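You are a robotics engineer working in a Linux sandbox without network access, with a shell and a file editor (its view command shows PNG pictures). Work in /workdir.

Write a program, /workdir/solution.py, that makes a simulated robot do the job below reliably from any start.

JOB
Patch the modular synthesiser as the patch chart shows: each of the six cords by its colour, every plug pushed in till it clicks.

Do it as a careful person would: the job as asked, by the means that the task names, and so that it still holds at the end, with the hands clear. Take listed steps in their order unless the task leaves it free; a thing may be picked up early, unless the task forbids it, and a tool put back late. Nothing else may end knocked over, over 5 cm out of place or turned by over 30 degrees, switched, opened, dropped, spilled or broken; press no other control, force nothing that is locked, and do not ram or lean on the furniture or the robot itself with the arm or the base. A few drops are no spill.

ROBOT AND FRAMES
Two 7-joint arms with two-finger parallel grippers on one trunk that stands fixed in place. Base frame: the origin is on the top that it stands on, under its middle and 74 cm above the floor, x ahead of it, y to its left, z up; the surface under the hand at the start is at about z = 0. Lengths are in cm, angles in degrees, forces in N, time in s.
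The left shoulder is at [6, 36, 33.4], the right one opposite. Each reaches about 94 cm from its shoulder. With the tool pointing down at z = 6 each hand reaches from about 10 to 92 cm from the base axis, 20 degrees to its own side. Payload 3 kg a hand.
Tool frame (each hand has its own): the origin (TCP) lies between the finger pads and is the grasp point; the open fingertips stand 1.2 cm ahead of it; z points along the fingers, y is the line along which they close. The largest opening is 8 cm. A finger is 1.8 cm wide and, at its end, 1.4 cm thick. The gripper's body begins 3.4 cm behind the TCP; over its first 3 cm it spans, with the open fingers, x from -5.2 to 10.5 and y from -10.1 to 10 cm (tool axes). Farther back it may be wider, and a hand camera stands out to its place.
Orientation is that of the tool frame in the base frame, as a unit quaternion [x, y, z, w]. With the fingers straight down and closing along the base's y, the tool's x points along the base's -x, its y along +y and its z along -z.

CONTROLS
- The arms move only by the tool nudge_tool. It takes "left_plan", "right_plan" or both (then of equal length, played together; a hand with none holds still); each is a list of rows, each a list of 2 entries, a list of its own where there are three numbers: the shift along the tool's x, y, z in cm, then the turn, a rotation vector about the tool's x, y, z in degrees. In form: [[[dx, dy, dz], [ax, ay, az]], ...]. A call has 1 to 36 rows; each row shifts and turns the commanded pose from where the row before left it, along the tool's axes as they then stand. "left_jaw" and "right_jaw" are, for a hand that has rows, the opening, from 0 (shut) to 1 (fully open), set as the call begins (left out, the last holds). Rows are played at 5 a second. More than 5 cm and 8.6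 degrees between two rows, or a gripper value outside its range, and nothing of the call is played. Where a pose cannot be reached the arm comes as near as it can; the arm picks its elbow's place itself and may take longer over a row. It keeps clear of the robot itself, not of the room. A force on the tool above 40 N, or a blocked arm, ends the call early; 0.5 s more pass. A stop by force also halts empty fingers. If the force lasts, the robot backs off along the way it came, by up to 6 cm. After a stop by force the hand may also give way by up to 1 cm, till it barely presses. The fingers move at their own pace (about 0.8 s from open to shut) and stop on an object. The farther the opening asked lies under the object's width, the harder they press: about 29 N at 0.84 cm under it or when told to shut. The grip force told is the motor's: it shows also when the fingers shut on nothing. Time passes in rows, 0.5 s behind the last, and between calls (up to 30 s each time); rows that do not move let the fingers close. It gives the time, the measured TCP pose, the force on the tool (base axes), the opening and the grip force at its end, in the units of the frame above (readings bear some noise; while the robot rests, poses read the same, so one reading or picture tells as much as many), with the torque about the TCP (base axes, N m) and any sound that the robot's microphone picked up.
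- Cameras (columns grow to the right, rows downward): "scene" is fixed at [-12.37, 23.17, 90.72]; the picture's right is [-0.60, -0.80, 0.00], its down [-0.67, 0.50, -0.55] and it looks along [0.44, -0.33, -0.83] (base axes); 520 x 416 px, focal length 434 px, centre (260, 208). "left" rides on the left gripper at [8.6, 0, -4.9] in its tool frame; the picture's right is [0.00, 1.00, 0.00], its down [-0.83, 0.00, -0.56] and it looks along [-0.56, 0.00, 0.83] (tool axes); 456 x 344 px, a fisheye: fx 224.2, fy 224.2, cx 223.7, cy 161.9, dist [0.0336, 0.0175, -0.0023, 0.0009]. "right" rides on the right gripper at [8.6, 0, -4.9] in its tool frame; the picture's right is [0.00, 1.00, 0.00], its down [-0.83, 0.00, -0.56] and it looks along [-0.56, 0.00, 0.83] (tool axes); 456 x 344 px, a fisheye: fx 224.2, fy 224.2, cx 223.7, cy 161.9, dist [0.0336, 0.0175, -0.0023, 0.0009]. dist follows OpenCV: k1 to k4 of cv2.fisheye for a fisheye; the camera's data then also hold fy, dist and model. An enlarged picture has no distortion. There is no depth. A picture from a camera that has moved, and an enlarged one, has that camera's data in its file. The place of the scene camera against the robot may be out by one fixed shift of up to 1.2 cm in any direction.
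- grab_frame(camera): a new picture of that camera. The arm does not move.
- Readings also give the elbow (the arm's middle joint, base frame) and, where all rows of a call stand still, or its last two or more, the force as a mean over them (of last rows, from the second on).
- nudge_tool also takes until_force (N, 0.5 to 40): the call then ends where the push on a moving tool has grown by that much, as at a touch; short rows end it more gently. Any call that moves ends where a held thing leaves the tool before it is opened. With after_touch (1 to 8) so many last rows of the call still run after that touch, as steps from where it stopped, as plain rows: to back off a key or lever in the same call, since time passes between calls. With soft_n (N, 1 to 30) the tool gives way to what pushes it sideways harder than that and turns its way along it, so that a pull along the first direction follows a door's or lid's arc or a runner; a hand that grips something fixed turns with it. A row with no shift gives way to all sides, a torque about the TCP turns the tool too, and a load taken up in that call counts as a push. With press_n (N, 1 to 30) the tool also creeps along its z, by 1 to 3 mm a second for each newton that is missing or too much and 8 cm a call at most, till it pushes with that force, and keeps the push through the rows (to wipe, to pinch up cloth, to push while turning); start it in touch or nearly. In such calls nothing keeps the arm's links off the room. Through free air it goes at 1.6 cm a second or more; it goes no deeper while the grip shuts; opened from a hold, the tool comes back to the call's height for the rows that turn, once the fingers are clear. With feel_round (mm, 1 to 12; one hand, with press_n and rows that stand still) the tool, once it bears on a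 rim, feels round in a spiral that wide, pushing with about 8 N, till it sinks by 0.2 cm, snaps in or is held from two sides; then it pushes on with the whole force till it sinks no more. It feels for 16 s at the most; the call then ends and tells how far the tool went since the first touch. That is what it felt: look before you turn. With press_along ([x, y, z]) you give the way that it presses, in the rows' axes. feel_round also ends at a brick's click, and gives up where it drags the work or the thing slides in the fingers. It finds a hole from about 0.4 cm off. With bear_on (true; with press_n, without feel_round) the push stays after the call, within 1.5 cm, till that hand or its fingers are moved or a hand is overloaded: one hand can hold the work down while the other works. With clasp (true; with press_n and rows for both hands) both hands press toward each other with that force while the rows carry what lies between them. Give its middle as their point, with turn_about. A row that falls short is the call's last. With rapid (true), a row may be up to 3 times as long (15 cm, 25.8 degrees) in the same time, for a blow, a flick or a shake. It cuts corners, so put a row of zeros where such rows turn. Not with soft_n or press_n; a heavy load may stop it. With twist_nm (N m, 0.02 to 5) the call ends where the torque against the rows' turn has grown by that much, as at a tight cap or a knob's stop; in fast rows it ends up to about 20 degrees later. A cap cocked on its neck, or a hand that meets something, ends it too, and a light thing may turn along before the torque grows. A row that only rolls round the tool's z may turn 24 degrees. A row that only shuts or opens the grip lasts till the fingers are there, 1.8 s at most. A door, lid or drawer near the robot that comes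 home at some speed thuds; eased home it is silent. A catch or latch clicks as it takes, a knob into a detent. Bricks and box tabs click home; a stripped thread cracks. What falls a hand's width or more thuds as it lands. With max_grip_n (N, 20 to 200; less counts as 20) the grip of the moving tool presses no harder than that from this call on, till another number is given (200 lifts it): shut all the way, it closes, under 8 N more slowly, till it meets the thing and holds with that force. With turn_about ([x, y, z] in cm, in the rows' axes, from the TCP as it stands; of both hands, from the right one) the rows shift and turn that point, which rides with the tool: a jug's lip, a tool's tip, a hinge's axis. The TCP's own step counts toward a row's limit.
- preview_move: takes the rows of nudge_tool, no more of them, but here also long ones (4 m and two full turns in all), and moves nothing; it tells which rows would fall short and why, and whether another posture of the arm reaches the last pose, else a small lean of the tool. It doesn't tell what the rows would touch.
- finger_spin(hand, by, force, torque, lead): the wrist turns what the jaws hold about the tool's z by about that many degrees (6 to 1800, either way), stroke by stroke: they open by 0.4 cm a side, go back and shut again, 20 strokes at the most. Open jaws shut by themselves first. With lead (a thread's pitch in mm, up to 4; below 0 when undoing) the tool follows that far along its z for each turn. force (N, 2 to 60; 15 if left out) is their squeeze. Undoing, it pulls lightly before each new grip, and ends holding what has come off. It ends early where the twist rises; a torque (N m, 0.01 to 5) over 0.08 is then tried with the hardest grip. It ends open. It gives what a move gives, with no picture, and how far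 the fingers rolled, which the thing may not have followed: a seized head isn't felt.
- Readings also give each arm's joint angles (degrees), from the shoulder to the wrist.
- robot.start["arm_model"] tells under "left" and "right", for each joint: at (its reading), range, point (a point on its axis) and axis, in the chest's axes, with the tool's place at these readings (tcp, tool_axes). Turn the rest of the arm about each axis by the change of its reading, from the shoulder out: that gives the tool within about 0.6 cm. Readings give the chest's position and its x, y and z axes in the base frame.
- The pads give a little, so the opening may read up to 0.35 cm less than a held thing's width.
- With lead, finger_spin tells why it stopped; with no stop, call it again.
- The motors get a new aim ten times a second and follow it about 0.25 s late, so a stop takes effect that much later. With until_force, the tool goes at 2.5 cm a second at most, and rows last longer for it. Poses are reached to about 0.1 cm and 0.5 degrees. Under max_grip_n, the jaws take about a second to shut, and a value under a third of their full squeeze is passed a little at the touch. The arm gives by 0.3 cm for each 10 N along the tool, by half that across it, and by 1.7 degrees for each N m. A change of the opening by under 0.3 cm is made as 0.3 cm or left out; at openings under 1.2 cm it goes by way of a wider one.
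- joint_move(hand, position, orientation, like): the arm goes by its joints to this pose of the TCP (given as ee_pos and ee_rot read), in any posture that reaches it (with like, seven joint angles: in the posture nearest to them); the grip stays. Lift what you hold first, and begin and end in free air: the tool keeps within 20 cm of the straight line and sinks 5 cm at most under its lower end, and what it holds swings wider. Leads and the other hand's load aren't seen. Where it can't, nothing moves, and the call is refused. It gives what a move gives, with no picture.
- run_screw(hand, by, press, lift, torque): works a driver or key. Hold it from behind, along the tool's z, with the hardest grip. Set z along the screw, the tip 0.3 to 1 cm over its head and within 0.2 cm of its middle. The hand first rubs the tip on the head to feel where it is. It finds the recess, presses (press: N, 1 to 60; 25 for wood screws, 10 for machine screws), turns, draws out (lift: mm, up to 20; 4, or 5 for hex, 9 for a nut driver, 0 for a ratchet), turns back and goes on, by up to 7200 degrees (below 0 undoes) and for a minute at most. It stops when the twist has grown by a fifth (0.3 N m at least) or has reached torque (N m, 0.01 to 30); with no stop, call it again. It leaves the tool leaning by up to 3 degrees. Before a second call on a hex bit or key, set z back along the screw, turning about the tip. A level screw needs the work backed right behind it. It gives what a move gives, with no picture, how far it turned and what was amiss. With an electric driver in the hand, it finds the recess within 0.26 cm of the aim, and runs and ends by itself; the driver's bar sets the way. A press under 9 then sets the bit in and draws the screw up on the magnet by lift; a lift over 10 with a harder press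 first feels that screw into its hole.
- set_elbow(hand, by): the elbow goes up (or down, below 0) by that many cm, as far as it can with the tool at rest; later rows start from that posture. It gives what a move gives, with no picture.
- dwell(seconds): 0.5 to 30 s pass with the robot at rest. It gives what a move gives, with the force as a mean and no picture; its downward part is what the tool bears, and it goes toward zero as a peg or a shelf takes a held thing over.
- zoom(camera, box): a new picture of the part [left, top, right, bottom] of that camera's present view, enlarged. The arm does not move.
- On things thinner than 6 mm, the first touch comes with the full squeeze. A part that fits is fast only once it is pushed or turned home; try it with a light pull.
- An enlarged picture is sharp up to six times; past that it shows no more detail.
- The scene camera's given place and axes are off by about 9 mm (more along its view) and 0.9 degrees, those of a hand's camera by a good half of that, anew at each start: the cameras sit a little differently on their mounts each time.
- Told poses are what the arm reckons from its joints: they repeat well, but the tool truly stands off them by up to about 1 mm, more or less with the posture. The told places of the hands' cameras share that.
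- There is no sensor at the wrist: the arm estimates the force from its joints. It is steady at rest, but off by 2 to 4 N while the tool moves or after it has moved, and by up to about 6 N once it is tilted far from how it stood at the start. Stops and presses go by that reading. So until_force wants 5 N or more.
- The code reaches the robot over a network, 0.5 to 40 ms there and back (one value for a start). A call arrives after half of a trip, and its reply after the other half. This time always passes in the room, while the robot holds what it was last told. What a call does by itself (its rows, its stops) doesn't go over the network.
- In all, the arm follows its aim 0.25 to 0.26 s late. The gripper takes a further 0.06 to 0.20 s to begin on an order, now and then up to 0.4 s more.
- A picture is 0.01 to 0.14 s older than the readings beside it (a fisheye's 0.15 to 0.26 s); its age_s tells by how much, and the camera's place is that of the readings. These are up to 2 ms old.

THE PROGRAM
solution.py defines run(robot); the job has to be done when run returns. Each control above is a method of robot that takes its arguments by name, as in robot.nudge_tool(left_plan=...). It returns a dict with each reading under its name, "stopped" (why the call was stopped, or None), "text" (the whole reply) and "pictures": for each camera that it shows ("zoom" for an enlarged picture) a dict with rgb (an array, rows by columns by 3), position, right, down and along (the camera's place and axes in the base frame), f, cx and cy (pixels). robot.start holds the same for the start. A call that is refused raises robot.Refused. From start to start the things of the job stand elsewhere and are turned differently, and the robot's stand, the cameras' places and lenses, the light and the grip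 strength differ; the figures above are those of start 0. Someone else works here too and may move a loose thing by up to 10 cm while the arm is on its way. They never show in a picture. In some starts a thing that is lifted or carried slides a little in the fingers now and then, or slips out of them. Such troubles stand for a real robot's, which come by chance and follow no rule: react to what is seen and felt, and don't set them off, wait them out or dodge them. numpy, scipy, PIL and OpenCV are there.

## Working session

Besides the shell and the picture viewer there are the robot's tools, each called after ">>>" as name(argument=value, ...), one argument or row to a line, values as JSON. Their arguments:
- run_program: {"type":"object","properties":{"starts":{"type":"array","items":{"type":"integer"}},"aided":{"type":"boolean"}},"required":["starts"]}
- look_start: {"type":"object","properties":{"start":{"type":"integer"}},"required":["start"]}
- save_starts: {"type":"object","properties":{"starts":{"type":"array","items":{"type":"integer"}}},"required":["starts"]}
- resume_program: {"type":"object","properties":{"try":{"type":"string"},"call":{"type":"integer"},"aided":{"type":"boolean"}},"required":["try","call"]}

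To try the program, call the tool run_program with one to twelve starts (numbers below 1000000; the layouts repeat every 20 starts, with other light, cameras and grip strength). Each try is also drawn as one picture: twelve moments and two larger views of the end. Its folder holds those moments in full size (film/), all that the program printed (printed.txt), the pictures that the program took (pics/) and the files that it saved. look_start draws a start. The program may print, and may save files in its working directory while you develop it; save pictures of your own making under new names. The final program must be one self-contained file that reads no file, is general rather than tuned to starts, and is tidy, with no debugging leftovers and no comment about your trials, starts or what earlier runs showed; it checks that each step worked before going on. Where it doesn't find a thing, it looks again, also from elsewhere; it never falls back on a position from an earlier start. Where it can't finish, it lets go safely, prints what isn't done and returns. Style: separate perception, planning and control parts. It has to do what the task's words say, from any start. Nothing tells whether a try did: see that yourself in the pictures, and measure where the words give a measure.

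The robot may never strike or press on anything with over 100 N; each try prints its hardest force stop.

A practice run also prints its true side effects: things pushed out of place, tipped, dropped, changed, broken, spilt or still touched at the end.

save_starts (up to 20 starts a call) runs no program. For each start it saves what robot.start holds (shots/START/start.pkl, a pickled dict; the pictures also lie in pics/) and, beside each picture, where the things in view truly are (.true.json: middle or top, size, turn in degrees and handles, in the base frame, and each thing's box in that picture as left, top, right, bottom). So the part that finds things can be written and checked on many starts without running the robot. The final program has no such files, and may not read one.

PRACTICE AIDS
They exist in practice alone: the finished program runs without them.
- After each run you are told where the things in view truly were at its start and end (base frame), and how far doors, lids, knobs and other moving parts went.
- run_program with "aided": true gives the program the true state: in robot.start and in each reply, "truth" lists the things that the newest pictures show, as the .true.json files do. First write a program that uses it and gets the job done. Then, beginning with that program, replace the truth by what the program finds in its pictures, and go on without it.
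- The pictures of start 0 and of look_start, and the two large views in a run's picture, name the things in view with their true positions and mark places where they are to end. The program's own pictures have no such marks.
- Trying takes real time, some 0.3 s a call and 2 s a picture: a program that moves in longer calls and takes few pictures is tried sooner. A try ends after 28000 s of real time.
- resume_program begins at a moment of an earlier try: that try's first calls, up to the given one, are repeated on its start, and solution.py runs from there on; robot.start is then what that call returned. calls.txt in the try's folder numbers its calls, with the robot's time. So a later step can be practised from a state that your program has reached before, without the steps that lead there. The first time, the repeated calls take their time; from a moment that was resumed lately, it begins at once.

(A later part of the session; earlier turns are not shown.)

>>> run_program(
  starts=[101,102,103,104,106,107,108,110,111,114,118,119],
  aided=true,
)

```text
start 101: the program ran to its end; ended at 2845 s after 1331 calls; force stops 0; side effects: none; picture: runs/026_start101/film.png
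truly, at the start (base frame, cm): red patch cord middle [13.0, 7.8, 0.2]; yellow patch cord middle [30.2, 20.1, 0.2]; yellow patch plug middle [25.4, 10.2, 0.6], turned -16.0 degrees; yellow patch plug middle [29.2, 9.1, 0.6], turned -16.0 degrees; blue patch cord middle [37.8, 16.8, 0.2]; blue patch plug middle [39.1, 5.9, 0.6], turned -162.0 degrees; blue patch plug middle [42.9, 7.1, 0.6], turned 17.0 degrees; green patch cord middle [9.2, -57.5, 0.2]; green patch plug middle [10.2, -46.5, 0.6], turned -16.0 degrees; green patch plug middle [14.0, -47.6, 0.6], turned 165.0 degrees; orange patch cord middle [28.8, -52.3, 0.2]; orange patch plug middle [22.9, -43.0, 0.6], turned 22.0 degrees; orange patch plug middle [26.6, -41.5, 0.6], turned 22.0 degrees; purple patch cord middle [39.1, -56.3, 0.2]; purple patch plug middle [33.3, -47.0, 0.6], turned 21.0 degrees; purple patch plug middle [37.0, -45.5, 0.6], turned 21.0 degrees
truly, at the end (base frame, cm): red patch cord middle [33.5, -0.3, 7.9]; red patch plug middle [27.3, 1.7, 6.2], turned -142.0 degrees; red patch plug middle [27.3, -5.1, 6.2], turned -156.0 degrees; yellow patch cord middle [31.0, -4.4, 9.3]; yellow patch plug middle [27.3, -11.9, 6.2], turned 135.0 degrees; yellow patch plug middle [23.5, -1.7, 6.2], turned 99.0 degrees; blue patch cord middle [28.4, -16.8, 8.7]; blue patch plug middle [23.5, -27.2, 6.2], turned 67.0 degrees; blue patch plug middle [23.5, -6.8, 6.2], turned 5.0 degrees; green patch cord middle [25.9, -22.5, 8.2]; green patch plug middle [27.3, -25.5, 6.2], turned 50.0 degrees; green patch plug middle [27.3, -22.1, 6.2], turned -36.0 degrees; orange patch cord middle [28.0, -30.3, 9.3]; orange patch plug middle [27.3, -32.3, 6.2], turned -155.0 degrees; orange patch plug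 middle [27.3, -28.9, 6.2], turned 68.0 degrees; purple patch cord middle [23.5, -22.1, 8.0]
All six cords are patched.

start 102: the program ran to its end; ended at 1741 s after 899 calls; force stops 0; side effects: none; picture: runs/026_start102/film.png
truly, at the start (base frame, cm): red patch cord middle [27.3, 44.2, 0.2]; red patch plug middle [20.5, 35.6, 0.6], turned 154.0 degrees; red patch plug middle [24.0, 33.7, 0.6], turned 154.0 degrees; yellow patch cord middle [32.0, 55.2, 0.3]; yellow patch plug middle [28.6, 44.7, 0.6], turned -43.0 degrees; yellow patch plug middle [32.6, 44.2, 0.6], turned -8.0 degrees; blue patch cord middle [49.6, 42.6, 0.2]; blue patch plug middle [47.3, 31.8, 0.6], turned 179.0 degrees; blue patch plug middle [51.3, 31.7, 0.6], turned -2.0 degrees; green patch cord middle [9.5, -18.6, 0.2]; green patch plug middle [14.2, -8.6, 0.6], turned -36.0 degrees; green patch plug middle [17.5, -11.0, 0.6], turned 144.0 degrees; orange patch cord middle [27.8, -24.4, 0.2]; orange patch plug middle [29.8, -13.5, 0.6], turned -22.0 degrees; orange patch plug middle [33.6, -15.0, 0.6], turned -21.0 degrees; purple patch cord middle [49.5, -20.9, 0.2]
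truly, at the end (base frame, cm): red patch cord middle [37.3, 28.3, 8.3]; red patch plug middle [32.3, 24.9, 6.2], turned 120.0 degrees; red patch plug middle [32.3, 31.7, 6.2], turned 67.0 degrees; yellow patch cord middle [35.8, 24.8, 9.8]; yellow patch plug middle [32.3, 18.1, 6.2], turned 137.0 degrees; yellow patch plug middle [28.5, 28.3, 6.2], turned -174.0 degrees; blue patch cord middle [34.0, 12.3, 10.2]; blue patch plug middle [28.5, 23.2, 6.2], turned 140.0 degrees; blue patch plug middle [28.5, 2.8, 6.2], turned 157.0 degrees; green patch cord middle [37.3, 9.6, 8.2]; green patch plug middle [32.3, 7.9, 6.2], turned 68.0 degrees; green patch plug middle [32.3, 4.5, 6.2], turned -36.0 degrees; orange patch cord middle [38.3, -2.3, 8.7]; orange patch plug middle [32.3, 1.1, 6.2], turned 8.0 degrees; orange patch plug middle [32.3, -2.3, 6.2], turned -86.0 degrees; purple patch cord middle [33.8, 6.2, 10.0]
All six cords are patched.

start 103: the program ran to its end; ended at 1788 s after 911 calls; force stops 0; side effects: none; picture: runs/026_start103/film.png
truly, at the start (base frame, cm): red patch cord middle [8.7, 9.7, 0.2]; red patch plug middle [15.1, 0.8, 0.6], turned -155.0 degrees; yellow patch cord middle [22.1, 20.2, 0.2]; yellow patch plug middle [23.0, 9.2, 0.6], turned 15.0 degrees; yellow patch plug middle [26.9, 10.3, 0.6], turned 15.0 degrees; blue patch cord middle [37.9, 23.0, 0.2]; blue patch plug middle [40.7, 12.3, 0.6], turned -155.0 degrees; blue patch plug middle [44.3, 14.0, 0.6], turned 25.0 degrees; green patch cord middle [19.5, -54.7, 0.2]; green patch plug middle [19.4, -43.7, 0.6], turned -10.0 degrees; green patch plug middle [23.4, -44.4, 0.6], turned 170.0 degrees; orange patch cord middle [26.7, -52.8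, 0.2]; orange patch plug middle [27.2, -41.8, 0.6], turned -13.0 degrees; orange patch plug middle [31.1, -42.7, 0.6], turned -13.0 degrees; purple patch cord middle [43.8, -59.0, 0.2]; purple patch plug middle [38.9, -49.2, 0.6], turned 16.0 degrees
truly, at the end (base frame, cm): red patch cord middle [38.5, -2.1, 9.6]; red patch plug middle [32.3, -5.1, 6.2], turned 152.0 degrees; red patch plug middle [32.3, 1.7, 6.2], turned -132.0 degrees; yellow patch cord middle [35.9, -4.9, 10.1]; yellow patch plug middle [32.3, -11.9, 6.2], turned 153.0 degrees; yellow patch plug middle [28.5, -1.7, 6.2], turned -144.0 degrees; blue patch cord middle [32.2, -15.7, 11.8]; blue patch plug middle [28.5, -6.8, 6.2], turned -155.0 degrees; blue patch plug middle [28.5, -27.2, 6.2], turned 2.0 degrees; green patch cord middle [36.5, -22.7, 8.5]; green patch plug middle [32.3, -25.5, 6.2], turned 143.0 degrees; green patch plug middle [32.3, -22.1, 6.2], turned 37.0 degrees; orange patch cord middle [35.4, -36.3, 9.8]; orange patch plug middle [32.3, -28.9, 6.2], turned 0.0 degrees; orange patch plug middle [32.3, -32.3, 6.2], turned -54.0 degrees; purple patch cord middle [32.4, -23.8, 11.3]
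All six cords are patched.

start 104: the program ran to its end; ended at 1659 s after 880 calls; force stops 0; side effects: none; picture: runs/026_start104/film.png
truly, at the start (base frame, cm): red patch cord middle [12.9, 17.5, 0.2]; red patch plug middle [13.5, 6.5, 0.6], turned -166.0 degrees; red patch plug middle [17.4, 7.5, 0.6], turned -166.0 degrees; yellow patch cord middle [33.9, 25.7, 0.2]; yellow patch plug middle [32.4, 14.8, 0.6], turned -19.0 degrees; blue patch cord middle [43.5, 19.9, 0.2]; blue patch plug middle [45.6, 9.1, 0.6], turned -158.0 degrees; blue patch plug middle [49.4, 10.6, 0.6], turned 22.0 degrees; green patch cord middle [19.4, -58.3, 0.3]; green patch plug middle [16.0, -48.3, 0.6], turned -1.0 degrees; green patch plug middle [21.0, -46.8, 0.6], turned -105.0 degrees; orange patch cord middle [21.9, -53.8, 0.2]; orange patch plug middle [25.5, -43.4, 0.6], turned 151.0 degrees; orange patch plug middle [29.0, -45.3, 0.6], turned -27.0 degrees; purple patch cord middle [40.9, -55.3, 0.2]; purple patch plug middle [36.0, -45.5, 0.6], turned 16.0 degrees
truly, at the end (base frame, cm): red patch cord middle [38.7, -0.3, 8.5]; red patch plug middle [32.3, 1.7, 6.2], turned 142.0 degrees; red patch plug middle [32.3, -5.1, 6.2], turned -114.0 degrees; yellow patch cord middle [35.7, -6.0, 8.7]; yellow patch plug middle [32.3, -11.9, 6.2], turned 180.0 degrees; yellow patch plug middle [28.5, -1.7, 6.2], turned -160.0 degrees; blue patch cord middle [29.4, -17.2, 7.9]; blue patch plug middle [28.5, -27.2, 6.2], turned 166.0 degrees; blue patch plug middle [28.5, -6.8, 6.2], turned -158.0 degrees; green patch cord middle [35.2, -29.0, 8.0]; green patch plug middle [32.3, -22.1, 6.2], turned 23.0 degrees; green patch plug middle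 [32.3, -25.5, 6.2], turned -54.0 degrees; orange patch cord middle [34.0, -36.4, 9.6]; orange patch plug middle [32.3, -28.9, 6.2], turned 8.0 degrees; orange patch plug middle [32.3, -32.3, 6.2], turned -60.0 degrees; purple patch cord middle [32.6, -23.7, 10.8]
All six cords are patched.

start 106: the program ran to its end; ended at 1812 s after 916 calls; force stops 0; side effects: none; picture: runs/026_start106/film.png
truly, at the start (base frame, cm): red patch cord middle [23.0, 30.1, 0.2]; red patch plug middle [22.2, 19.2, 0.6], turned -173.0 degrees; red patch plug middle [26.1, 19.6, 0.6], turned -174.0 degrees; yellow patch cord middle [34.2, 30.5, 0.2]; yellow patch plug middle [30.5, 20.4, 0.6], turned -15.0 degrees; yellow patch plug middle [34.2, 19.3, 0.6], turned 172.0 degrees; blue patch cord middle [38.8, 33.1, 0.4]; blue patch plug middle [43.1, 22.9, 0.6], turned 28.0 degrees; blue patch plug middle [46.0, 25.1, 0.6], turned 32.0 degrees; green patch cord middle [22.5, -36.0, 0.2]; green patch plug middle [19.9, -25.3, 0.6], turned 3.0 degrees; green patch plug middle [23.9, -25.1, 0.6], turned -176.0 degrees; orange patch cord middle [31.1, -45.6, 0.2]; purple patch cord middle [44.3, -49.2, 0.2]; purple patch plug middle [40.1, -39.0, 0.6], turned 11.0 degrees; purple patch plug middle [44.1, -38.2, 0.6], turned 12.0 degrees
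truly, at the end (base frame, cm): red patch cord middle [38.3, 8.4, 8.6]; red patch plug middle [32.3, 4.9, 6.2], turned -163.0 degrees; red patch plug middle [32.3, 11.7, 6.2], turned -140.0 degrees; yellow patch cord middle [35.6, 7.4, 9.4]; yellow patch plug middle [28.5, 8.3, 6.2], turned -153.0 degrees; yellow patch plug middle [32.3, -1.9, 6.2], turned -91.0 degrees; blue patch cord middle [34.0, -6.5, 9.7]; blue patch plug middle [28.5, 3.2, 6.2], turned -145.0 degrees; blue patch plug middle [28.5, -17.2, 6.2], turned -146.0 degrees; green patch cord middle [37.6, -14.4, 7.8]; green patch plug middle [32.3, -12.1, 6.2], turned 143.0 degrees; green patch plug middle [32.3, -15.5, 6.2], turned 138.0 degrees; orange patch cord middle [38.4, -20.8, 8.1]; orange patch plug middle [32.3, -18.9, 6.2], turned 7.0 degrees; orange patch plug middle [32.3, -22.3, 6.2], turned 40.0 degrees; purple patch cord middle [32.5, -13.6, 10.4]
All six cords are patched.

start 107: the program ran to its end; ended at 1827 s after 912 calls; force stops 0; side effects: none; picture: runs/026_start107/film.png
truly, at the start (base frame, cm): red patch cord middle [22.9, 29.7, 0.2]; red patch plug middle [16.7, 20.6, 0.6], turned 157.0 degrees; red patch plug middle [20.4, 19.0, 0.6], turned 156.0 degrees; yellow patch cord middle [37.1, 33.1, 0.2]; yellow patch plug middle [30.3, 24.5, 0.6], turned -28.0 degrees; yellow patch plug middle [33.8, 22.6, 0.6], turned -29.0 degrees; blue patch cord middle [49.4, 26.8, 0.2]; blue patch plug middle [45.0, 16.7, 0.6], turned 167.0 degrees; blue patch plug middle [48.9, 15.8, 0.6], turned -14.0 degrees; green patch cord middle [26.9, -41.0, 0.4]; green patch plug middle [20.0, -32.6, 0.6], turned -151.0 degrees; green patch plug middle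 [23.5, -30.6, 0.6], turned -154.0 degrees; orange patch cord middle [29.4, -45.6, 0.6]; orange patch plug middle [30.1, -34.1, 0.6], turned -19.0 degrees; orange patch plug middle [33.9, -35.9, 0.6], turned -14.0 degrees; purple patch cord middle [35.4, -44.1, 0.2]
truly, at the end (base frame, cm): red patch cord middle [36.7, 6.9, 9.0]; red patch plug middle [32.3, 4.9, 6.2], turned 124.0 degrees; red patch plug middle [32.3, 11.7, 6.2], turned 103.0 degrees; yellow patch cord middle [36.4, 4.6, 9.3]; yellow patch plug middle [32.3, -1.9, 6.2], turned -171.0 degrees; yellow patch plug middle [28.5, 8.3, 6.2], turned -164.0 degrees; blue patch cord middle [33.4, -7.0, 10.4]; blue patch plug middle [28.5, -17.2, 6.2], turned 169.0 degrees; blue patch plug middle [28.5, 3.2, 6.2], turned -141.0 degrees; green patch cord middle [37.0, -13.9, 8.0]; green patch plug middle [32.3, -15.5, 6.2], turned -138.0 degrees; green patch plug middle [32.3, -12.1, 6.2], turned 57.0 degrees; orange patch cord middle [37.6, -21.8, 8.2]; orange patch plug middle [32.3, -18.9, 6.2], turned 130.0 degrees; orange patch plug middle [32.3, -22.3, 6.2], turned -169.0 degrees; purple patch cord middle [33.0, -13.3, 10.6]
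All six cords are patched.

start 108: the program ran to its end; ended at 2500 s after 1264 calls; force stops 1, the hardest at 56 N; side effects: none; picture: runs/026_start108/film.png
truly, at the start (base frame, cm): red patch cord middle [10.6, 16.3, 0.2]; red patch plug middle [9.9, 5.3, 0.6], turned -172.0 degrees; red patch plug middle [13.9, 5.8, 0.6], turned -173.0 degrees; yellow patch cord middle [21.7, 14.4, 0.2]; yellow patch plug middle [20.3, 3.5, 0.6], turned 3.0 degrees; yellow patch plug middle [24.3, 3.7, 0.6], turned 2.0 degrees; blue patch cord middle [41.3, 23.5, 0.2]; blue patch plug middle [39.1, 12.7, 0.6], turned 179.0 degrees; blue patch plug middle [43.1, 12.6, 0.6], turned -1.0 degrees; green patch cord middle [21.4, -53.1, 0.4]; green patch plug middle [16.0, -43.4, 0.6], turned 16.0 degrees; green patch plug middle [20.0, -42.4, 0.6], turned 17.0 degrees; orange patch cord middle [24.9, -53.5, 0.3]; orange patch plug middle [26.0, -42.4, 0.6], turned 164.0 degrees; orange patch plug middle [29.7, -43.6, 0.6], turned 165.0 degrees; purple patch cord middle [52.5, -46.3, 0.2]
truly, at the end (base frame, cm): red patch cord middle [38.5, -1.7, 9.9]; red patch plug middle [32.3, -5.1, 6.2], turned 141.0 degrees; red patch plug middle [32.3, 1.7, 6.2], turned -160.0 degrees; yellow patch cord middle [33.6, -10.4, 8.8]; yellow patch plug middle [32.3, -11.9, 6.2], turned 135.0 degrees; yellow patch plug middle [28.5, -1.7, 6.2], turned -144.0 degrees; blue patch cord middle [34.3, -15.9, 8.3]; blue patch plug middle [28.5, -6.8, 6.2], turned -134.0 degrees; blue patch plug middle [28.5, -27.2, 6.2], turned -118.0 degrees; green patch cord middle [33.8, -28.1, 8.0]; green patch plug middle [32.3, -25.5, 6.2], turned 147.0 degrees; green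 patch plug middle [32.3, -22.1, 6.2], turned -176.0 degrees; orange patch cord middle [37.8, -29.5, 8.7]; orange patch plug middle [32.3, -28.9, 6.2], turned 26.0 degrees; orange patch plug middle [32.3, -32.3, 6.5], turned 137.0 degrees; purple patch cord middle [25.8, -23.0, 9.5]
All six cords are patched.

start 110: the program ran to its end; ended at 1767 s after 909 calls; force stops 0; side effects: none; picture: runs/026_start110/film.png
truly, at the start (base frame, cm): red patch cord middle [5.4, 16.9, 0.2]; red patch plug middle [8.2, 6.3, 0.6], turned -154.0 degrees; red patch plug middle [11.8, 8.0, 0.6], turned -155.0 degrees; yellow patch cord middle [33.4, 22.0, 0.2]; yellow patch plug middle [30.8, 11.3, 0.6], turned -4.0 degrees; yellow patch plug middle [34.8, 11.0, 0.6], turned -4.0 degrees; blue patch cord middle [47.1, 17.1, 0.2]; blue patch plug middle [46.4, 6.1, 0.6], turned -173.0 degrees; blue patch plug middle [50.4, 6.6, 0.6], turned 7.0 degrees; green patch cord middle [20.0, -51.8, 0.2]; green patch plug middle [22.0, -41.0, 0.6], turned -21.0 degrees; green patch plug middle [25.8, -42.4, 0.6], turned 159.0 degrees; orange patch cord middle [32.2, -55.4, 0.2]; orange patch plug middle [30.0, -44.6, 0.6], turned 0.0 degrees; orange patch plug middle [34.0, -44.5, 0.6], turned 1.0 degrees; purple patch cord middle [41.5, -52.9, 0.2]
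truly, at the end (base frame, cm): red patch cord middle [38.4, -1.0, 7.5]; red patch plug middle [32.3, 1.7, 6.2], turned 162.0 degrees; red patch plug middle [32.3, -5.1, 6.2], turned -134.0 degrees; yellow patch cord middle [36.1, -5.2, 8.2]; yellow patch plug middle [32.3, -11.9, 6.2], turned -174.0 degrees; yellow patch plug middle [28.5, -1.7, 6.2], turned -160.0 degrees; blue patch cord middle [33.0, -16.7, 9.2]; blue patch plug middle [28.5, -27.2, 6.2], turned 178.0 degrees; blue patch plug middle [28.5, -6.8, 6.2], turned -161.0 degrees; green patch cord middle [37.5, -26.8, 8.6]; green patch plug middle [32.3, -22.1, 6.2], turned 7.0 degrees; green patch plug middle [32.3, -25.5, 6.2], turned -54.0 degrees; orange patch cord middle [33.7, -36.9, 9.7]; orange patch plug middle [32.3, -28.9, 6.2], turned 5.0 degrees; orange patch plug middle [32.3, -32.3, 6.2], turned -57.0 degrees; purple patch cord middle [32.5, -24.0, 10.8]
All six cords are patched.

start 111: the program ran to its end; ended at 1838 s after 938 calls; force stops 0; side effects: none; picture: runs/026_start111/film.png
truly, at the start (base frame, cm): red patch cord middle [26.2, 20.9, 0.2]; red patch plug middle [20.4, 11.5, 0.6], turned -45.0 degrees; red patch plug middle [24.1, 10.0, 0.6], turned -22.0 degrees; yellow patch cord middle [29.5, 28.6, 0.4]; yellow patch plug middle [29.1, 17.6, 0.6], turned -96.0 degrees; yellow patch plug middle [33.0, 18.3, 0.6], turned -171.0 degrees; blue patch cord middle [35.1, 29.2, 0.8]; blue patch plug middle [40.2, 19.2, 0.6], turned 24.0 degrees; blue patch plug middle [42.6, 22.7, 0.6], turned 50.0 degrees; green patch cord middle [18.9, -39.6, 0.3]; green patch plug middle [16.6, -28.9, 0.6], turned -179.0 degrees; green patch plug middle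 [20.6, -28.8, 0.6], turned -179.0 degrees; orange patch cord middle [19.1, -49.6, 0.2]; orange patch plug middle [19.7, -38.6, 0.6], turned -14.0 degrees; orange patch plug middle [23.6, -39.5, 0.6], turned -14.0 degrees; purple patch cord middle [44.7, -49.4, 0.2]
truly, at the end (base frame, cm): red patch cord middle [38.0, 5.5, 7.5]; red patch plug middle [32.3, 6.7, 6.2], turned -129.0 degrees; red patch plug middle [32.3, -0.1, 6.2], turned -56.0 degrees; yellow patch cord middle [36.0, -0.2, 9.9]; yellow patch plug middle [32.3, -6.9, 6.2], turned 172.0 degrees; yellow patch plug middle [28.5, 3.3, 6.2], turned -155.0 degrees; blue patch cord middle [31.4, -11.2, 9.9]; blue patch plug middle [28.5, -22.2, 6.2], turned -13.0 degrees; blue patch plug middle [28.5, -1.8, 6.2], turned -13.0 degrees; green patch cord middle [37.1, -22.4, 10.0]; green patch plug middle [32.3, -20.5, 6.2], turned 123.0 degrees; green patch plug middle [32.3, -17.1, 6.2], turned -179.0 degrees; orange patch cord middle [37.9, -29.0, 8.9]; orange patch plug middle [32.3, -27.3, 6.2], turned 11.0 degrees; orange patch plug middle [32.3, -23.9, 6.2], turned -30.0 degrees; purple patch cord middle [32.5, -18.8, 11.2]
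All six cords are patched.

start 114: the program ran to its end; ended at 1913 s after 977 calls; force stops 0; side effects: none; picture: runs/026_start114/film.png
truly, at the start (base frame, cm): red patch cord middle [20.7, 52.2, 0.2]; red patch plug middle [19.5, 41.3, 0.6], turned -176.0 degrees; red patch plug middle [23.4, 41.6, 0.6], turned -176.0 degrees; yellow patch cord middle [28.6, 51.7, 0.2]; yellow patch plug middle [27.4, 40.7, 0.6], turned 4.0 degrees; yellow patch plug middle [31.4, 41.0, 0.6], turned 4.0 degrees; blue patch cord middle [39.2, 54.0, 0.2]; blue patch plug middle [37.5, 43.2, 0.6], turned -178.0 degrees; blue patch plug middle [41.5, 43.3, 0.6], turned 1.0 degrees; orange patch cord middle [25.2, -13.0, 0.5]; purple patch cord middle [57.4, -23.7, 0.2]; purple patch plug middle [49.9, -15.6, 0.6], turned 32.0 degrees; purple patch plug middle [53.2, -13.5, 0.6], turned 32.0 degrees; patch chart middle [59.7, 17.0, 13.3], turned -91.0 degrees; modular synthesiser rate knob middle [36.2, 9.6, 5.8], turned to 135.0 degrees (shut 0.0, open 270.0); modular synthesiser cutoff knob middle [36.2, 2.8, 5.8], turned to 135.0 degrees (shut 0.0, open 270.0)
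truly, at the end (base frame, cm): red patch cord middle [31.3, 28.0, 8.8]; red patch plug middle [32.3, 31.7, 6.2], turned -139.0 degrees; red patch plug middle [32.3, 24.9, 6.2], turned -77.0 degrees; yellow patch cord middle [29.4, 18.7, 7.7]; yellow patch plug middle [32.3, 18.1, 6.2], turned -177.0 degrees; yellow patch plug middle [28.5, 28.3, 6.2], turned 78.0 degrees; blue patch cord middle [31.1, 11.4, 9.0]; blue patch plug middle [28.5, 2.8, 6.2], turned 148.0 degrees; blue patch plug middle [28.5, 23.2, 6.2], turned -179.0 degrees; green patch cord middle [34.6, 0.9, 8.5]; green patch plug middle [32.3, 7.9, 6.2], turned -67.0 degrees; green patch plug middle [32.3, 4.5, 6.2], turned 23.0 degrees; orange patch cord middle [38.3, -3.6, 9.6]; orange patch plug middle [32.3, -2.3, 6.2], turned -17.0 degrees; orange patch plug middle [32.3, 1.1, 6.2], turned -37.0 degrees; purple patch cord middle [29.5, 4.9, 13.6]
truly, parts that move: modular synthesiser rate knob turns from 0 (shut) to 270 (open) degrees: 135 at the start, 135 to 135 on the way, 135 at the end; modular synthesiser cutoff knob turns from 0 (shut) to 270 (open) degrees: 135 at the start, 135 to 135 on the way, 135 at the end; modular synthesiser glide knob turns from 0 (shut) to 270 (open) degrees: 135 at the start, 135 to 135 on the way, 135 at the end; modular synthesiser tune knob turns from 0 (shut) to 270 (open) degrees: 135 at the start, 135 to 135 on the way, 135 at the end; modular synthesiser decay knob turns from 0 (shut) to 270 (open) degrees: 135 at the start, 135 to 135 on the way, 135 at the end
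All six cords are patched.

start 118: the program ran to its end; ended at 1682 s after 884 calls; force stops 0; side effects: none; picture: runs/026_start118/film.png
truly, at the start (base frame, cm): red patch cord middle [22.7, 19.8, 0.2]; red patch plug middle [15.7, 11.4, 0.6], turned 151.0 degrees; red patch plug middle [19.1, 9.4, 0.6], turned 150.0 degrees; yellow patch cord middle [31.2, 29.1, 0.2]; yellow patch plug middle [28.0, 18.6, 0.6], turned -6.0 degrees; yellow patch plug middle [32.0, 18.1, 0.6], turned -7.0 degrees; blue patch cord middle [47.2, 33.6, 0.2]; blue patch plug middle [41.1, 24.5, 0.6], turned 157.0 degrees; blue patch plug middle [44.7, 22.9, 0.6], turned -24.0 degrees; green patch cord middle [23.6, -47.5, 0.2]; green patch plug middle [17.4, -38.4, 0.6], turned 24.0 degrees; green patch plug middle [21.0, -36.8, 0.6], turned -155.0 degrees; orange patch cord middle [35.4, -42.3, 0.2]; orange patch plug middle [27.9, -34.3, 0.6], turned 33.0 degrees; orange patch plug middle [31.3, -32.1, 0.6], turned 32.0 degrees; purple patch cord middle [40.2, -47.8, 0.4]
truly, at the end (base frame, cm): red patch cord middle [37.5, 8.8, 8.3]; red patch plug middle [32.3, 11.7, 6.2], turned 46.0 degrees; red patch plug middle [32.3, 4.9, 6.2], turned 21.0 degrees; yellow patch cord middle [35.1, 7.6, 9.0]; yellow patch plug middle [28.5, 8.3, 6.2], turned -102.0 degrees; yellow patch plug middle [32.3, -1.9, 6.2], turned -101.0 degrees; blue patch cord middle [34.1, -6.2, 10.5]; blue patch plug middle [28.5, 3.2, 6.2], turned -143.0 degrees; blue patch plug middle [28.5, -17.2, 6.2], turned -147.0 degrees; green patch cord middle [33.5, -14.4, 12.8]; green patch plug middle [32.3, -12.1, 6.2], turned 3.0 degrees; green patch plug middle [32.3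, -15.5, 6.2], turned -31.0 degrees; orange patch cord middle [37.0, -24.6, 8.4]; orange patch plug middle [32.3, -22.3, 6.2], turned -55.0 degrees; orange patch plug middle [32.3, -18.9, 6.2], turned -103.0 degrees; purple patch cord middle [31.9, -12.8, 12.4]
All six cords are patched.

start 119: the program ran to its end; ended at 2092 s after 1010 calls; force stops 0; side effects: none; picture: runs/026_start119/film.png
truly, at the start (base frame, cm): red patch cord middle [23.6, 35.3, 0.2]; red patch plug middle [18.9, 25.3, 0.6], turned -17.0 degrees; red patch plug middle [22.8, 24.3, 0.6], turned 165.0 degrees; yellow patch cord middle [25.4, 28.6, 0.4]; yellow patch plug middle [25.0, 17.3, 0.6], turned -159.0 degrees; yellow patch plug middle [28.7, 18.8, 0.6], turned -159.0 degrees; blue patch cord middle [46.2, 29.0, 0.2]; blue patch plug middle [41.7, 19.0, 0.6], turned 166.0 degrees; blue patch plug middle [45.6, 18.0, 0.6], turned -14.0 degrees; green patch cord middle [21.4, -37.6, 0.2]; green patch plug middle [16.9, -27.4, 0.6], turned -165.0 degrees; green patch plug middle [20.9, -26.7, 0.6], turned 12.0 degrees; orange patch cord middle [23.7, -47.5, 0.2]; orange patch plug middle [29.4, -38.0, 0.6], turned 145.0 degrees; orange patch plug middle [31.7, -40.1, 0.6], turned -39.0 degrees; purple patch cord middle [53.1, -44.1, 0.2]
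truly, at the end (base frame, cm): red patch cord middle [37.4, 10.0, 8.3]; red patch plug middle [32.3, 4.9, 6.2], turned -57.0 degrees; red patch plug middle [32.3, 11.7, 6.2], turned -137.0 degrees; yellow patch cord middle [35.4, 2.4, 8.6]; yellow patch plug middle [32.3, -1.9, 6.2], turned 153.0 degrees; yellow patch plug middle [28.5, 8.3, 6.2], turned 168.0 degrees; blue patch cord middle [33.5, -6.6, 10.5]; blue patch plug middle [28.5, 3.2, 6.2], turned -116.0 degrees; blue patch plug middle [28.5, -17.2, 6.2], turned -18.0 degrees; green patch cord middle [34.8, -18.4, 7.5]; green patch plug middle [32.3, -15.5, 6.2], turned 98.0 degrees; green patch plug middle [32.3, -12.1, 6.2], turned 141.0 degrees; orange patch cord middle [36.2, -15.3, 10.8]; orange patch plug middle [32.3, -18.9, 6.2], turned 4.0 degrees; orange patch plug middle [32.3, -22.3, 6.2], turned 40.0 degrees; purple patch cord middle [32.3, -14.1, 11.2]
All six cords are patched.
```

```bash
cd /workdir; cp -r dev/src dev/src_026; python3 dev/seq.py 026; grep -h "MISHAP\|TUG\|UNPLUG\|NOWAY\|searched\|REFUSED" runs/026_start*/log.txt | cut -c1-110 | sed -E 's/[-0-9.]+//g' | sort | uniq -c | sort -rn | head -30
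```

```text
101 (Rc0/6) gR1/9/0+ (Rs1/9) !tfcos (Lb2/6) (Rb301/6) gR2+ (Rc0/7) oR2+ oR2 !tpko8 !Gctinpt !Gctinpt !Lftcncc UNP ~pop R !Gctlhfs oR4 !iledn oR1 !iledn oR0+ (Rb551/3) oR4+ (Rc5/3) R rR2+ rR1+ (Rb1/2) yR1+ yR2+ (Lb1/2) !siitw (Ls1/0) bR1+ bR1+ (Rb1/1) pR4/2/3+ pR2+ CHECK0.74{'FILTER SWEEP'}
102 (Ls3/2) gL1+ gL2+ (Lb1/1) oL3+ oR1+ !Lftcncc (Lc1/5) rL1+ rL2+ (Lb1/2) yL2+ yL2+ (Lc1/2) bL2+ bL1+ pR2+ pL4+ CHECK0.87
103 (Rc0/2) gR4 !iledn gR0+ gR1+ (Rb1/2) oR1 R+ oR2+ (Lb303/4) rR2+ rR2+ yR2+ yR2+ bR1+ bR3+ pR2+ pR1+ CHECK0.84
104 (Rc1/2) gR0+ gR1+ (Rc0/2) oR0 R+ oR2+ rR2+ rR1+ yR2+ yR3+ bR2+ bR3+ (Rb1/1) pR1+ (Rb2/2) pR1+ CHECK0.71
106 (Lc2/8) gR4/6/0 !siitw (Rb0/5) gR8/6/0+ gL6+ (Lb3/5) oR2/7/0+ (Rb2/6) oR4+ rR3+ rR1+ (Rb2/3) yR3+ yR1+ bR1+ bR1+ pR2+ pR2+ CHECK0.9
107 (Lc3/8) ~thud (Lb1/5) (Rb3/4) gR2+ gR2+ (Rs300/4) oR1+ oR1+ (Rb302/7) rR3+ rR3+ yR2+ yR2+ bR2+ bR2 R+ pR2+ pR2+ CHECK0.89
108 (Rc1/1) gR0+ gR1+ (Rc1/1) oR0+ oR1+ (Lb551/2) rR1+ rR2+ (Rc1/1) yR1+ yR1-+ (Rb1/1) bR1+ bR1+ (Rb1/2) pR1 !tpko1 R !Gctlhfs R !Gctlhfs !Lftcncc !nhcti (Rc3010/1) !~ (Rc554/1) <56N> !trhfs (Rc305/1) !~ (Rc301/2) !~ (Rc301/1) !~ (Rc551/3) !~ CHECK0.82 (Rc307/2) !~ (Rc555/4) !~ (Rc3011/1) !~ (Rc5510/1) !~ (Rb10/0) !~ (Rc5511/1) !~ (Rc305/2) !~ (Rc557/1) !~ (Rc309/2) !~ !nhcti (Rc3010/4) !~ !nhcti CHECK0.83 (Rc5510/1) pR1+ pR1+ CHECK0.55
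110 (Rc1/2) gR0/6/0+ gR1+ (Rb0/2) oR0 R+ oR3+ (Rb551/1) rR2+ rR3+ (Lb1/2) yR2+ yR3+ (Ls0/1) bR2+ bR3+ pR4+ pR1+ CHECK0.85
111 (Rc551/1) gR2+ gR1+ (Lb553/4) !tfcos (Ls302/8) !tfcos (Lb304/5) oR2+ oR1+ (Rb301/2) rR2+ rR3+ yR2+ (Rs2/0) !tfcos yR5+ (Lb0/3) bR1+ bR2+ pR2+ pR1+ CHECK0.79
114 (Rs302/1) gR2+ gR1 !tpsbi gR1+ (Lb1/2) oR2+ oR2+ (Lc1/8) rL0/6/0+ rL4+ (Rb4/4) (Rb0/2) yL1/8/2+ (Ls302/6) !tfcos (Lb301/3) yL2+ (Ls1/1) !tfcos bL4+ bL2+ pR1+ pL3+ CHECK0.56
118 (Rc0/5) gR3+ gR1+ (Lb3/4) !siitw (Ls2/6) oR2+ oR3+ (Rb304/8) rR3+ rR1+ (Rb2/9) yR4+ yR2+ bR2+ bR1+ pR3+ pR1+ CHECK0.84
119 (Rc1/8) (Lb1/4) gL2/6/1 R+ gR2+ (Lb302/6) oR1+ oR2+ (Rc304/6) (Rb2/4) rR1+ (Rb3/1) rR1+ yR3 !~ (Rb4/4) yR0+ yL4+ (Lb1/3) bL1+ bR2+ pR2+ pR1+ CHECK0.84
     15 MISHAP The purple cord it does not lie where it did 
      6    REFUSED left [    ] [     ] [, , , , , , ] from [
      4    REFUSED left [      ] [  ] [, , , , , , ] from [
      3 MISHAP The purple cord no hand can take it 
      3 MISHAP Looking for the cord no camera can get there 
      3 MISHAP Getting clear the left hand fell short (out of reach) 
      3    REFUSED left [    ] [        ] [, , , , , , ] from [
      3    REFUSED left [      ] [   ] [, , , , , , ] from [, 
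      2 MISHAP The yellow cord the fingers closed on something else 
      2 MISHAP The orange cord the fingers closed on something else 
      2 MISHAP The orange cord its loose end does not come to lie well 
      2 MISHAP Getting clear there is no place to lay the cord 
      2   searched  []
      2    REFUSED left [  ] [    ] [, , , , , , ] from [
      1 UNPLUG orange AMPLIFIER INPUT
      1 MISHAP The yellow cord it does not lie where it did 
      1 MISHAP The purple cord the right hand fell short (stopped in row  (right hand): the force on the tool passed 
      1 MISHAP The purple cord the plug keels over 
      1 MISHAP The orange cord the plug keels over 
      1 MISHAP The orange cord something is in the way of the fingers 
      1 MISHAP The green cord the plug sits badly in the fingers 
      1 MISHAP The green cord the fingers closed on something else 
      1 MISHAP The green cord something is in the way of the fingers 
      1 MISHAP The green cord its loose end does not come to lie well 
      1 MISHAP The blue cord the fingers closed on something else 
      1 MISHAP The blue cord something is in the way of the fingers 
      1    REFUSED right [     ] [    ] [, , , , , , ] from [, 
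      1    REFUSED left [   ] [   ] [, , , , , , ] from [,
      1    REFUSED left [   ] [     ] [, , , , , , ] from [
      1    REFUSED left [    ] [  ] [, , , , , , ] from [
```

View /workdir/runs/026_start108/film.png

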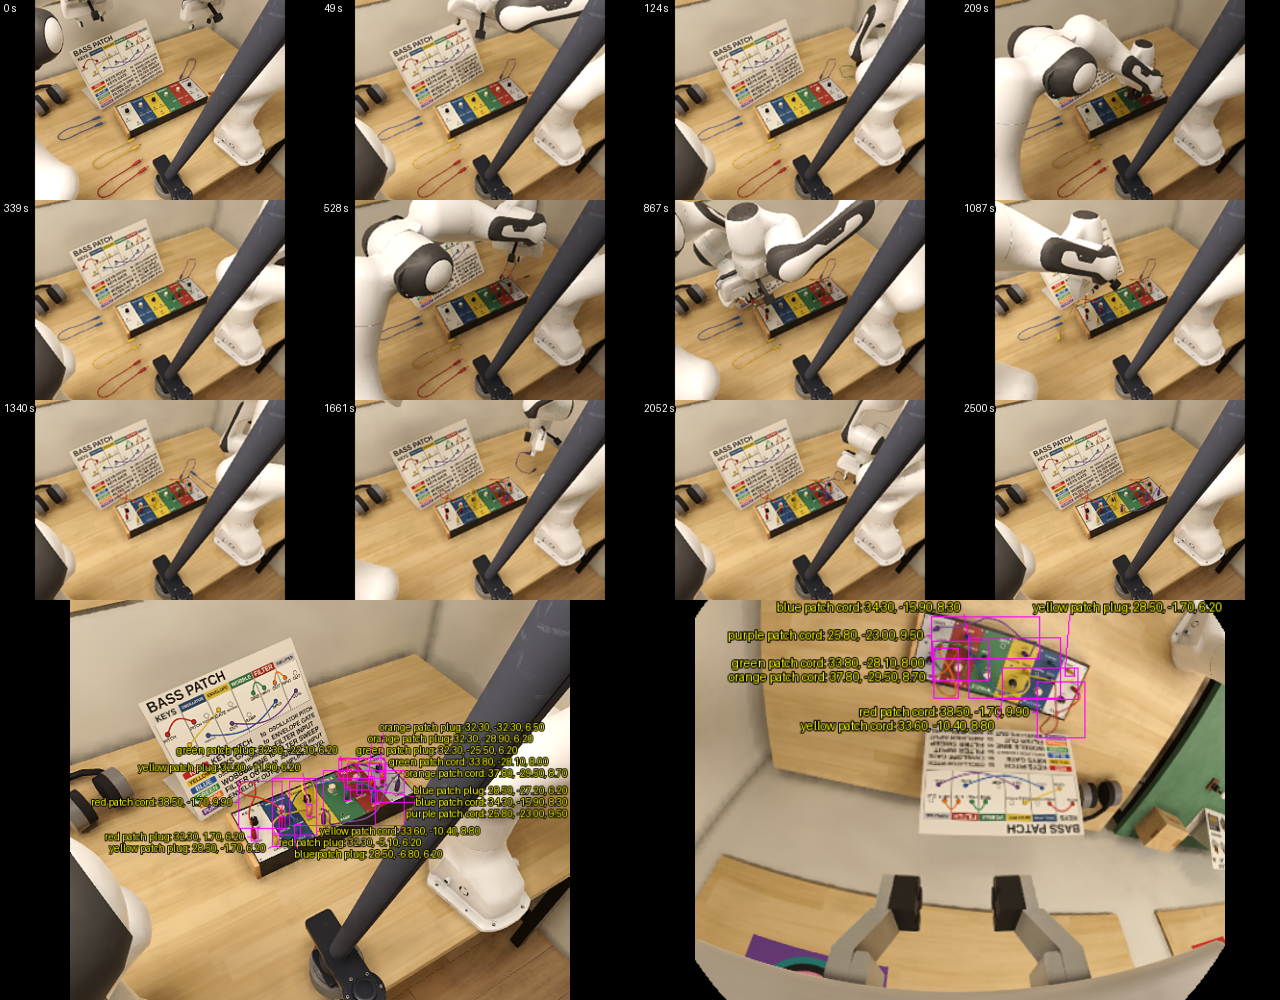

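```bash
cd /workdir/dev; cat t19.py; python3 t19.py 026 108 101 | cut -c1-250; cd ..; grep -n "MISHAP\|RESULT\|PLAN\|RESTAGE\|UNPLUG\|CHECK" runs/026_start108/log.txt | sed -n 20,60p | cut -c1-150
```

```text
from dl import *
# z history of seated plugs from truth in saved views
for st in sys.argv[2:]:
    hist={}
    for f in sorted(glob.glob(f'/workdir/runs/{sys.argv[1]}_start{st}/v*.pkl')):
        r=rec(f); t=r['truth']; T=(t['things'] if isinstance(t,dict) else t) or []
        for x in T:
            c=x['centre']
            if x['name'].endswith('patch plug') and 6<c[2]<6.9 and x.get('tilt',0)<8:
                h=hist.setdefault((x['name'][:3],round(c[0]),round(c[1])),[]); v=round(c[2],2)
                if not h or abs(h[-1][1]-v)>.025: h.append((f.split('/')[-1][1:4],v))
    print(st,{k:h for k,h in hist.items() if len(h)>1 or h[0][1]>6.28}, sorted(h[-1][1] for h in hist.values()))
108 {('ora', 32, -32): [('054', 6.5)]} [6.2, 6.2, 6.2, 6.2, 6.2, 6.2, 6.2, 6.2, 6.2, 6.5]
101 {} [6.2, 6.2, 6.2, 6.2, 6.2, 6.2, 6.2, 6.2, 6.2, 6.2]
856:  RESULT yellow ENVELOPE GATE left False 1205.6
881:  RESULT yellow ENVELOPE GATE left True 1243.6
894:RESTAGE blue 1258.3
927:PLAN blue 3.3 right OSCILLATOR TRIANGLE 1325.4 (array([32.58, 16.89,  0.6 ]), np.float64(80.0))
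1005:  RESULT blue OSCILLATOR TRIANGLE left True 1428.1
1015:PLAN blue 3.6 right FILTER INPUT 1443.3 
1083:  RESULT blue FILTER INPUT left True 1533.4
1096:RESTAGE purple 1548.7
1125:PLAN purple 3.6 right AMPLIFIER LEVEL 1612.2 (array([ 40.45, -54.73,   0.6 ]), np.float64(-60.0))
1201:MISHAP The purple cord the plug keels over 1742.5
1212:MISHAP Getting clear the left hand fell short (out of reach) 1758.0
1221:MISHAP Getting clear the left hand fell short (out of reach) 1762.9
1230:MISHAP Looking for the cord no camera can get there 1789.6
1251:MISHAP The purple cord no hand can take it 1803.5
1262:RESTAGE purple 1809.7
1266:MISHAP The purple cord it does not lie where it did 1816.3
1277:RESTAGE purple 1829.2
1282:MISHAP The purple cord the right hand fell short (stopped in row 8 (right hand): the force on the tool passed its limit at 56 N (the readings are
1295:RESTAGE purple 1850.7
1299:MISHAP The purple cord it does not lie where it did 1856.8
1312:RESTAGE purple 1870.3
1316:MISHAP The purple cord it does not lie where it did 1878.1
1330:RESTAGE purple 1890.9
1334:MISHAP The purple cord it does not lie where it did 1897.4
1345:RESTAGE purple 1910.3
1349:MISHAP The purple cord it does not lie where it did 1916.9
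1363:CHECK {'FILTER SWEEP': 0.82, 'WOBBLE SINE': 1.0, 'AMPLIFIER INPUT': 0.97, 'FILTER OUT': 1.0, 'KEYS PITCH': 0.96, 'OSCILLATOR PITCH': 0.93, 'KEYS 
1378:RESTAGE purple 1949.6
1382:MISHAP The purple cord it does not lie where it did 1961.5
1394:RESTAGE purple 1975.7
1398:MISHAP The purple cord it does not lie where it did 1982.9
1412:RESTAGE purple 1995.7
1416:MISHAP The purple cord it does not lie where it did 2008.2
1428:RESTAGE purple 2020.9
1434:MISHAP The purple cord it does not lie where it did 2030.9
1448:RESTAGE purple 2046.4
1454:MISHAP The purple cord it does not lie where it did 2052.6
1466:RESTAGE purple 2066.4
1470:MISHAP The purple cord it does not lie where it did 2073.7
1483:RESTAGE purple 2086.6
1487:MISHAP The purple cord it does not lie where it did 2093.1
```

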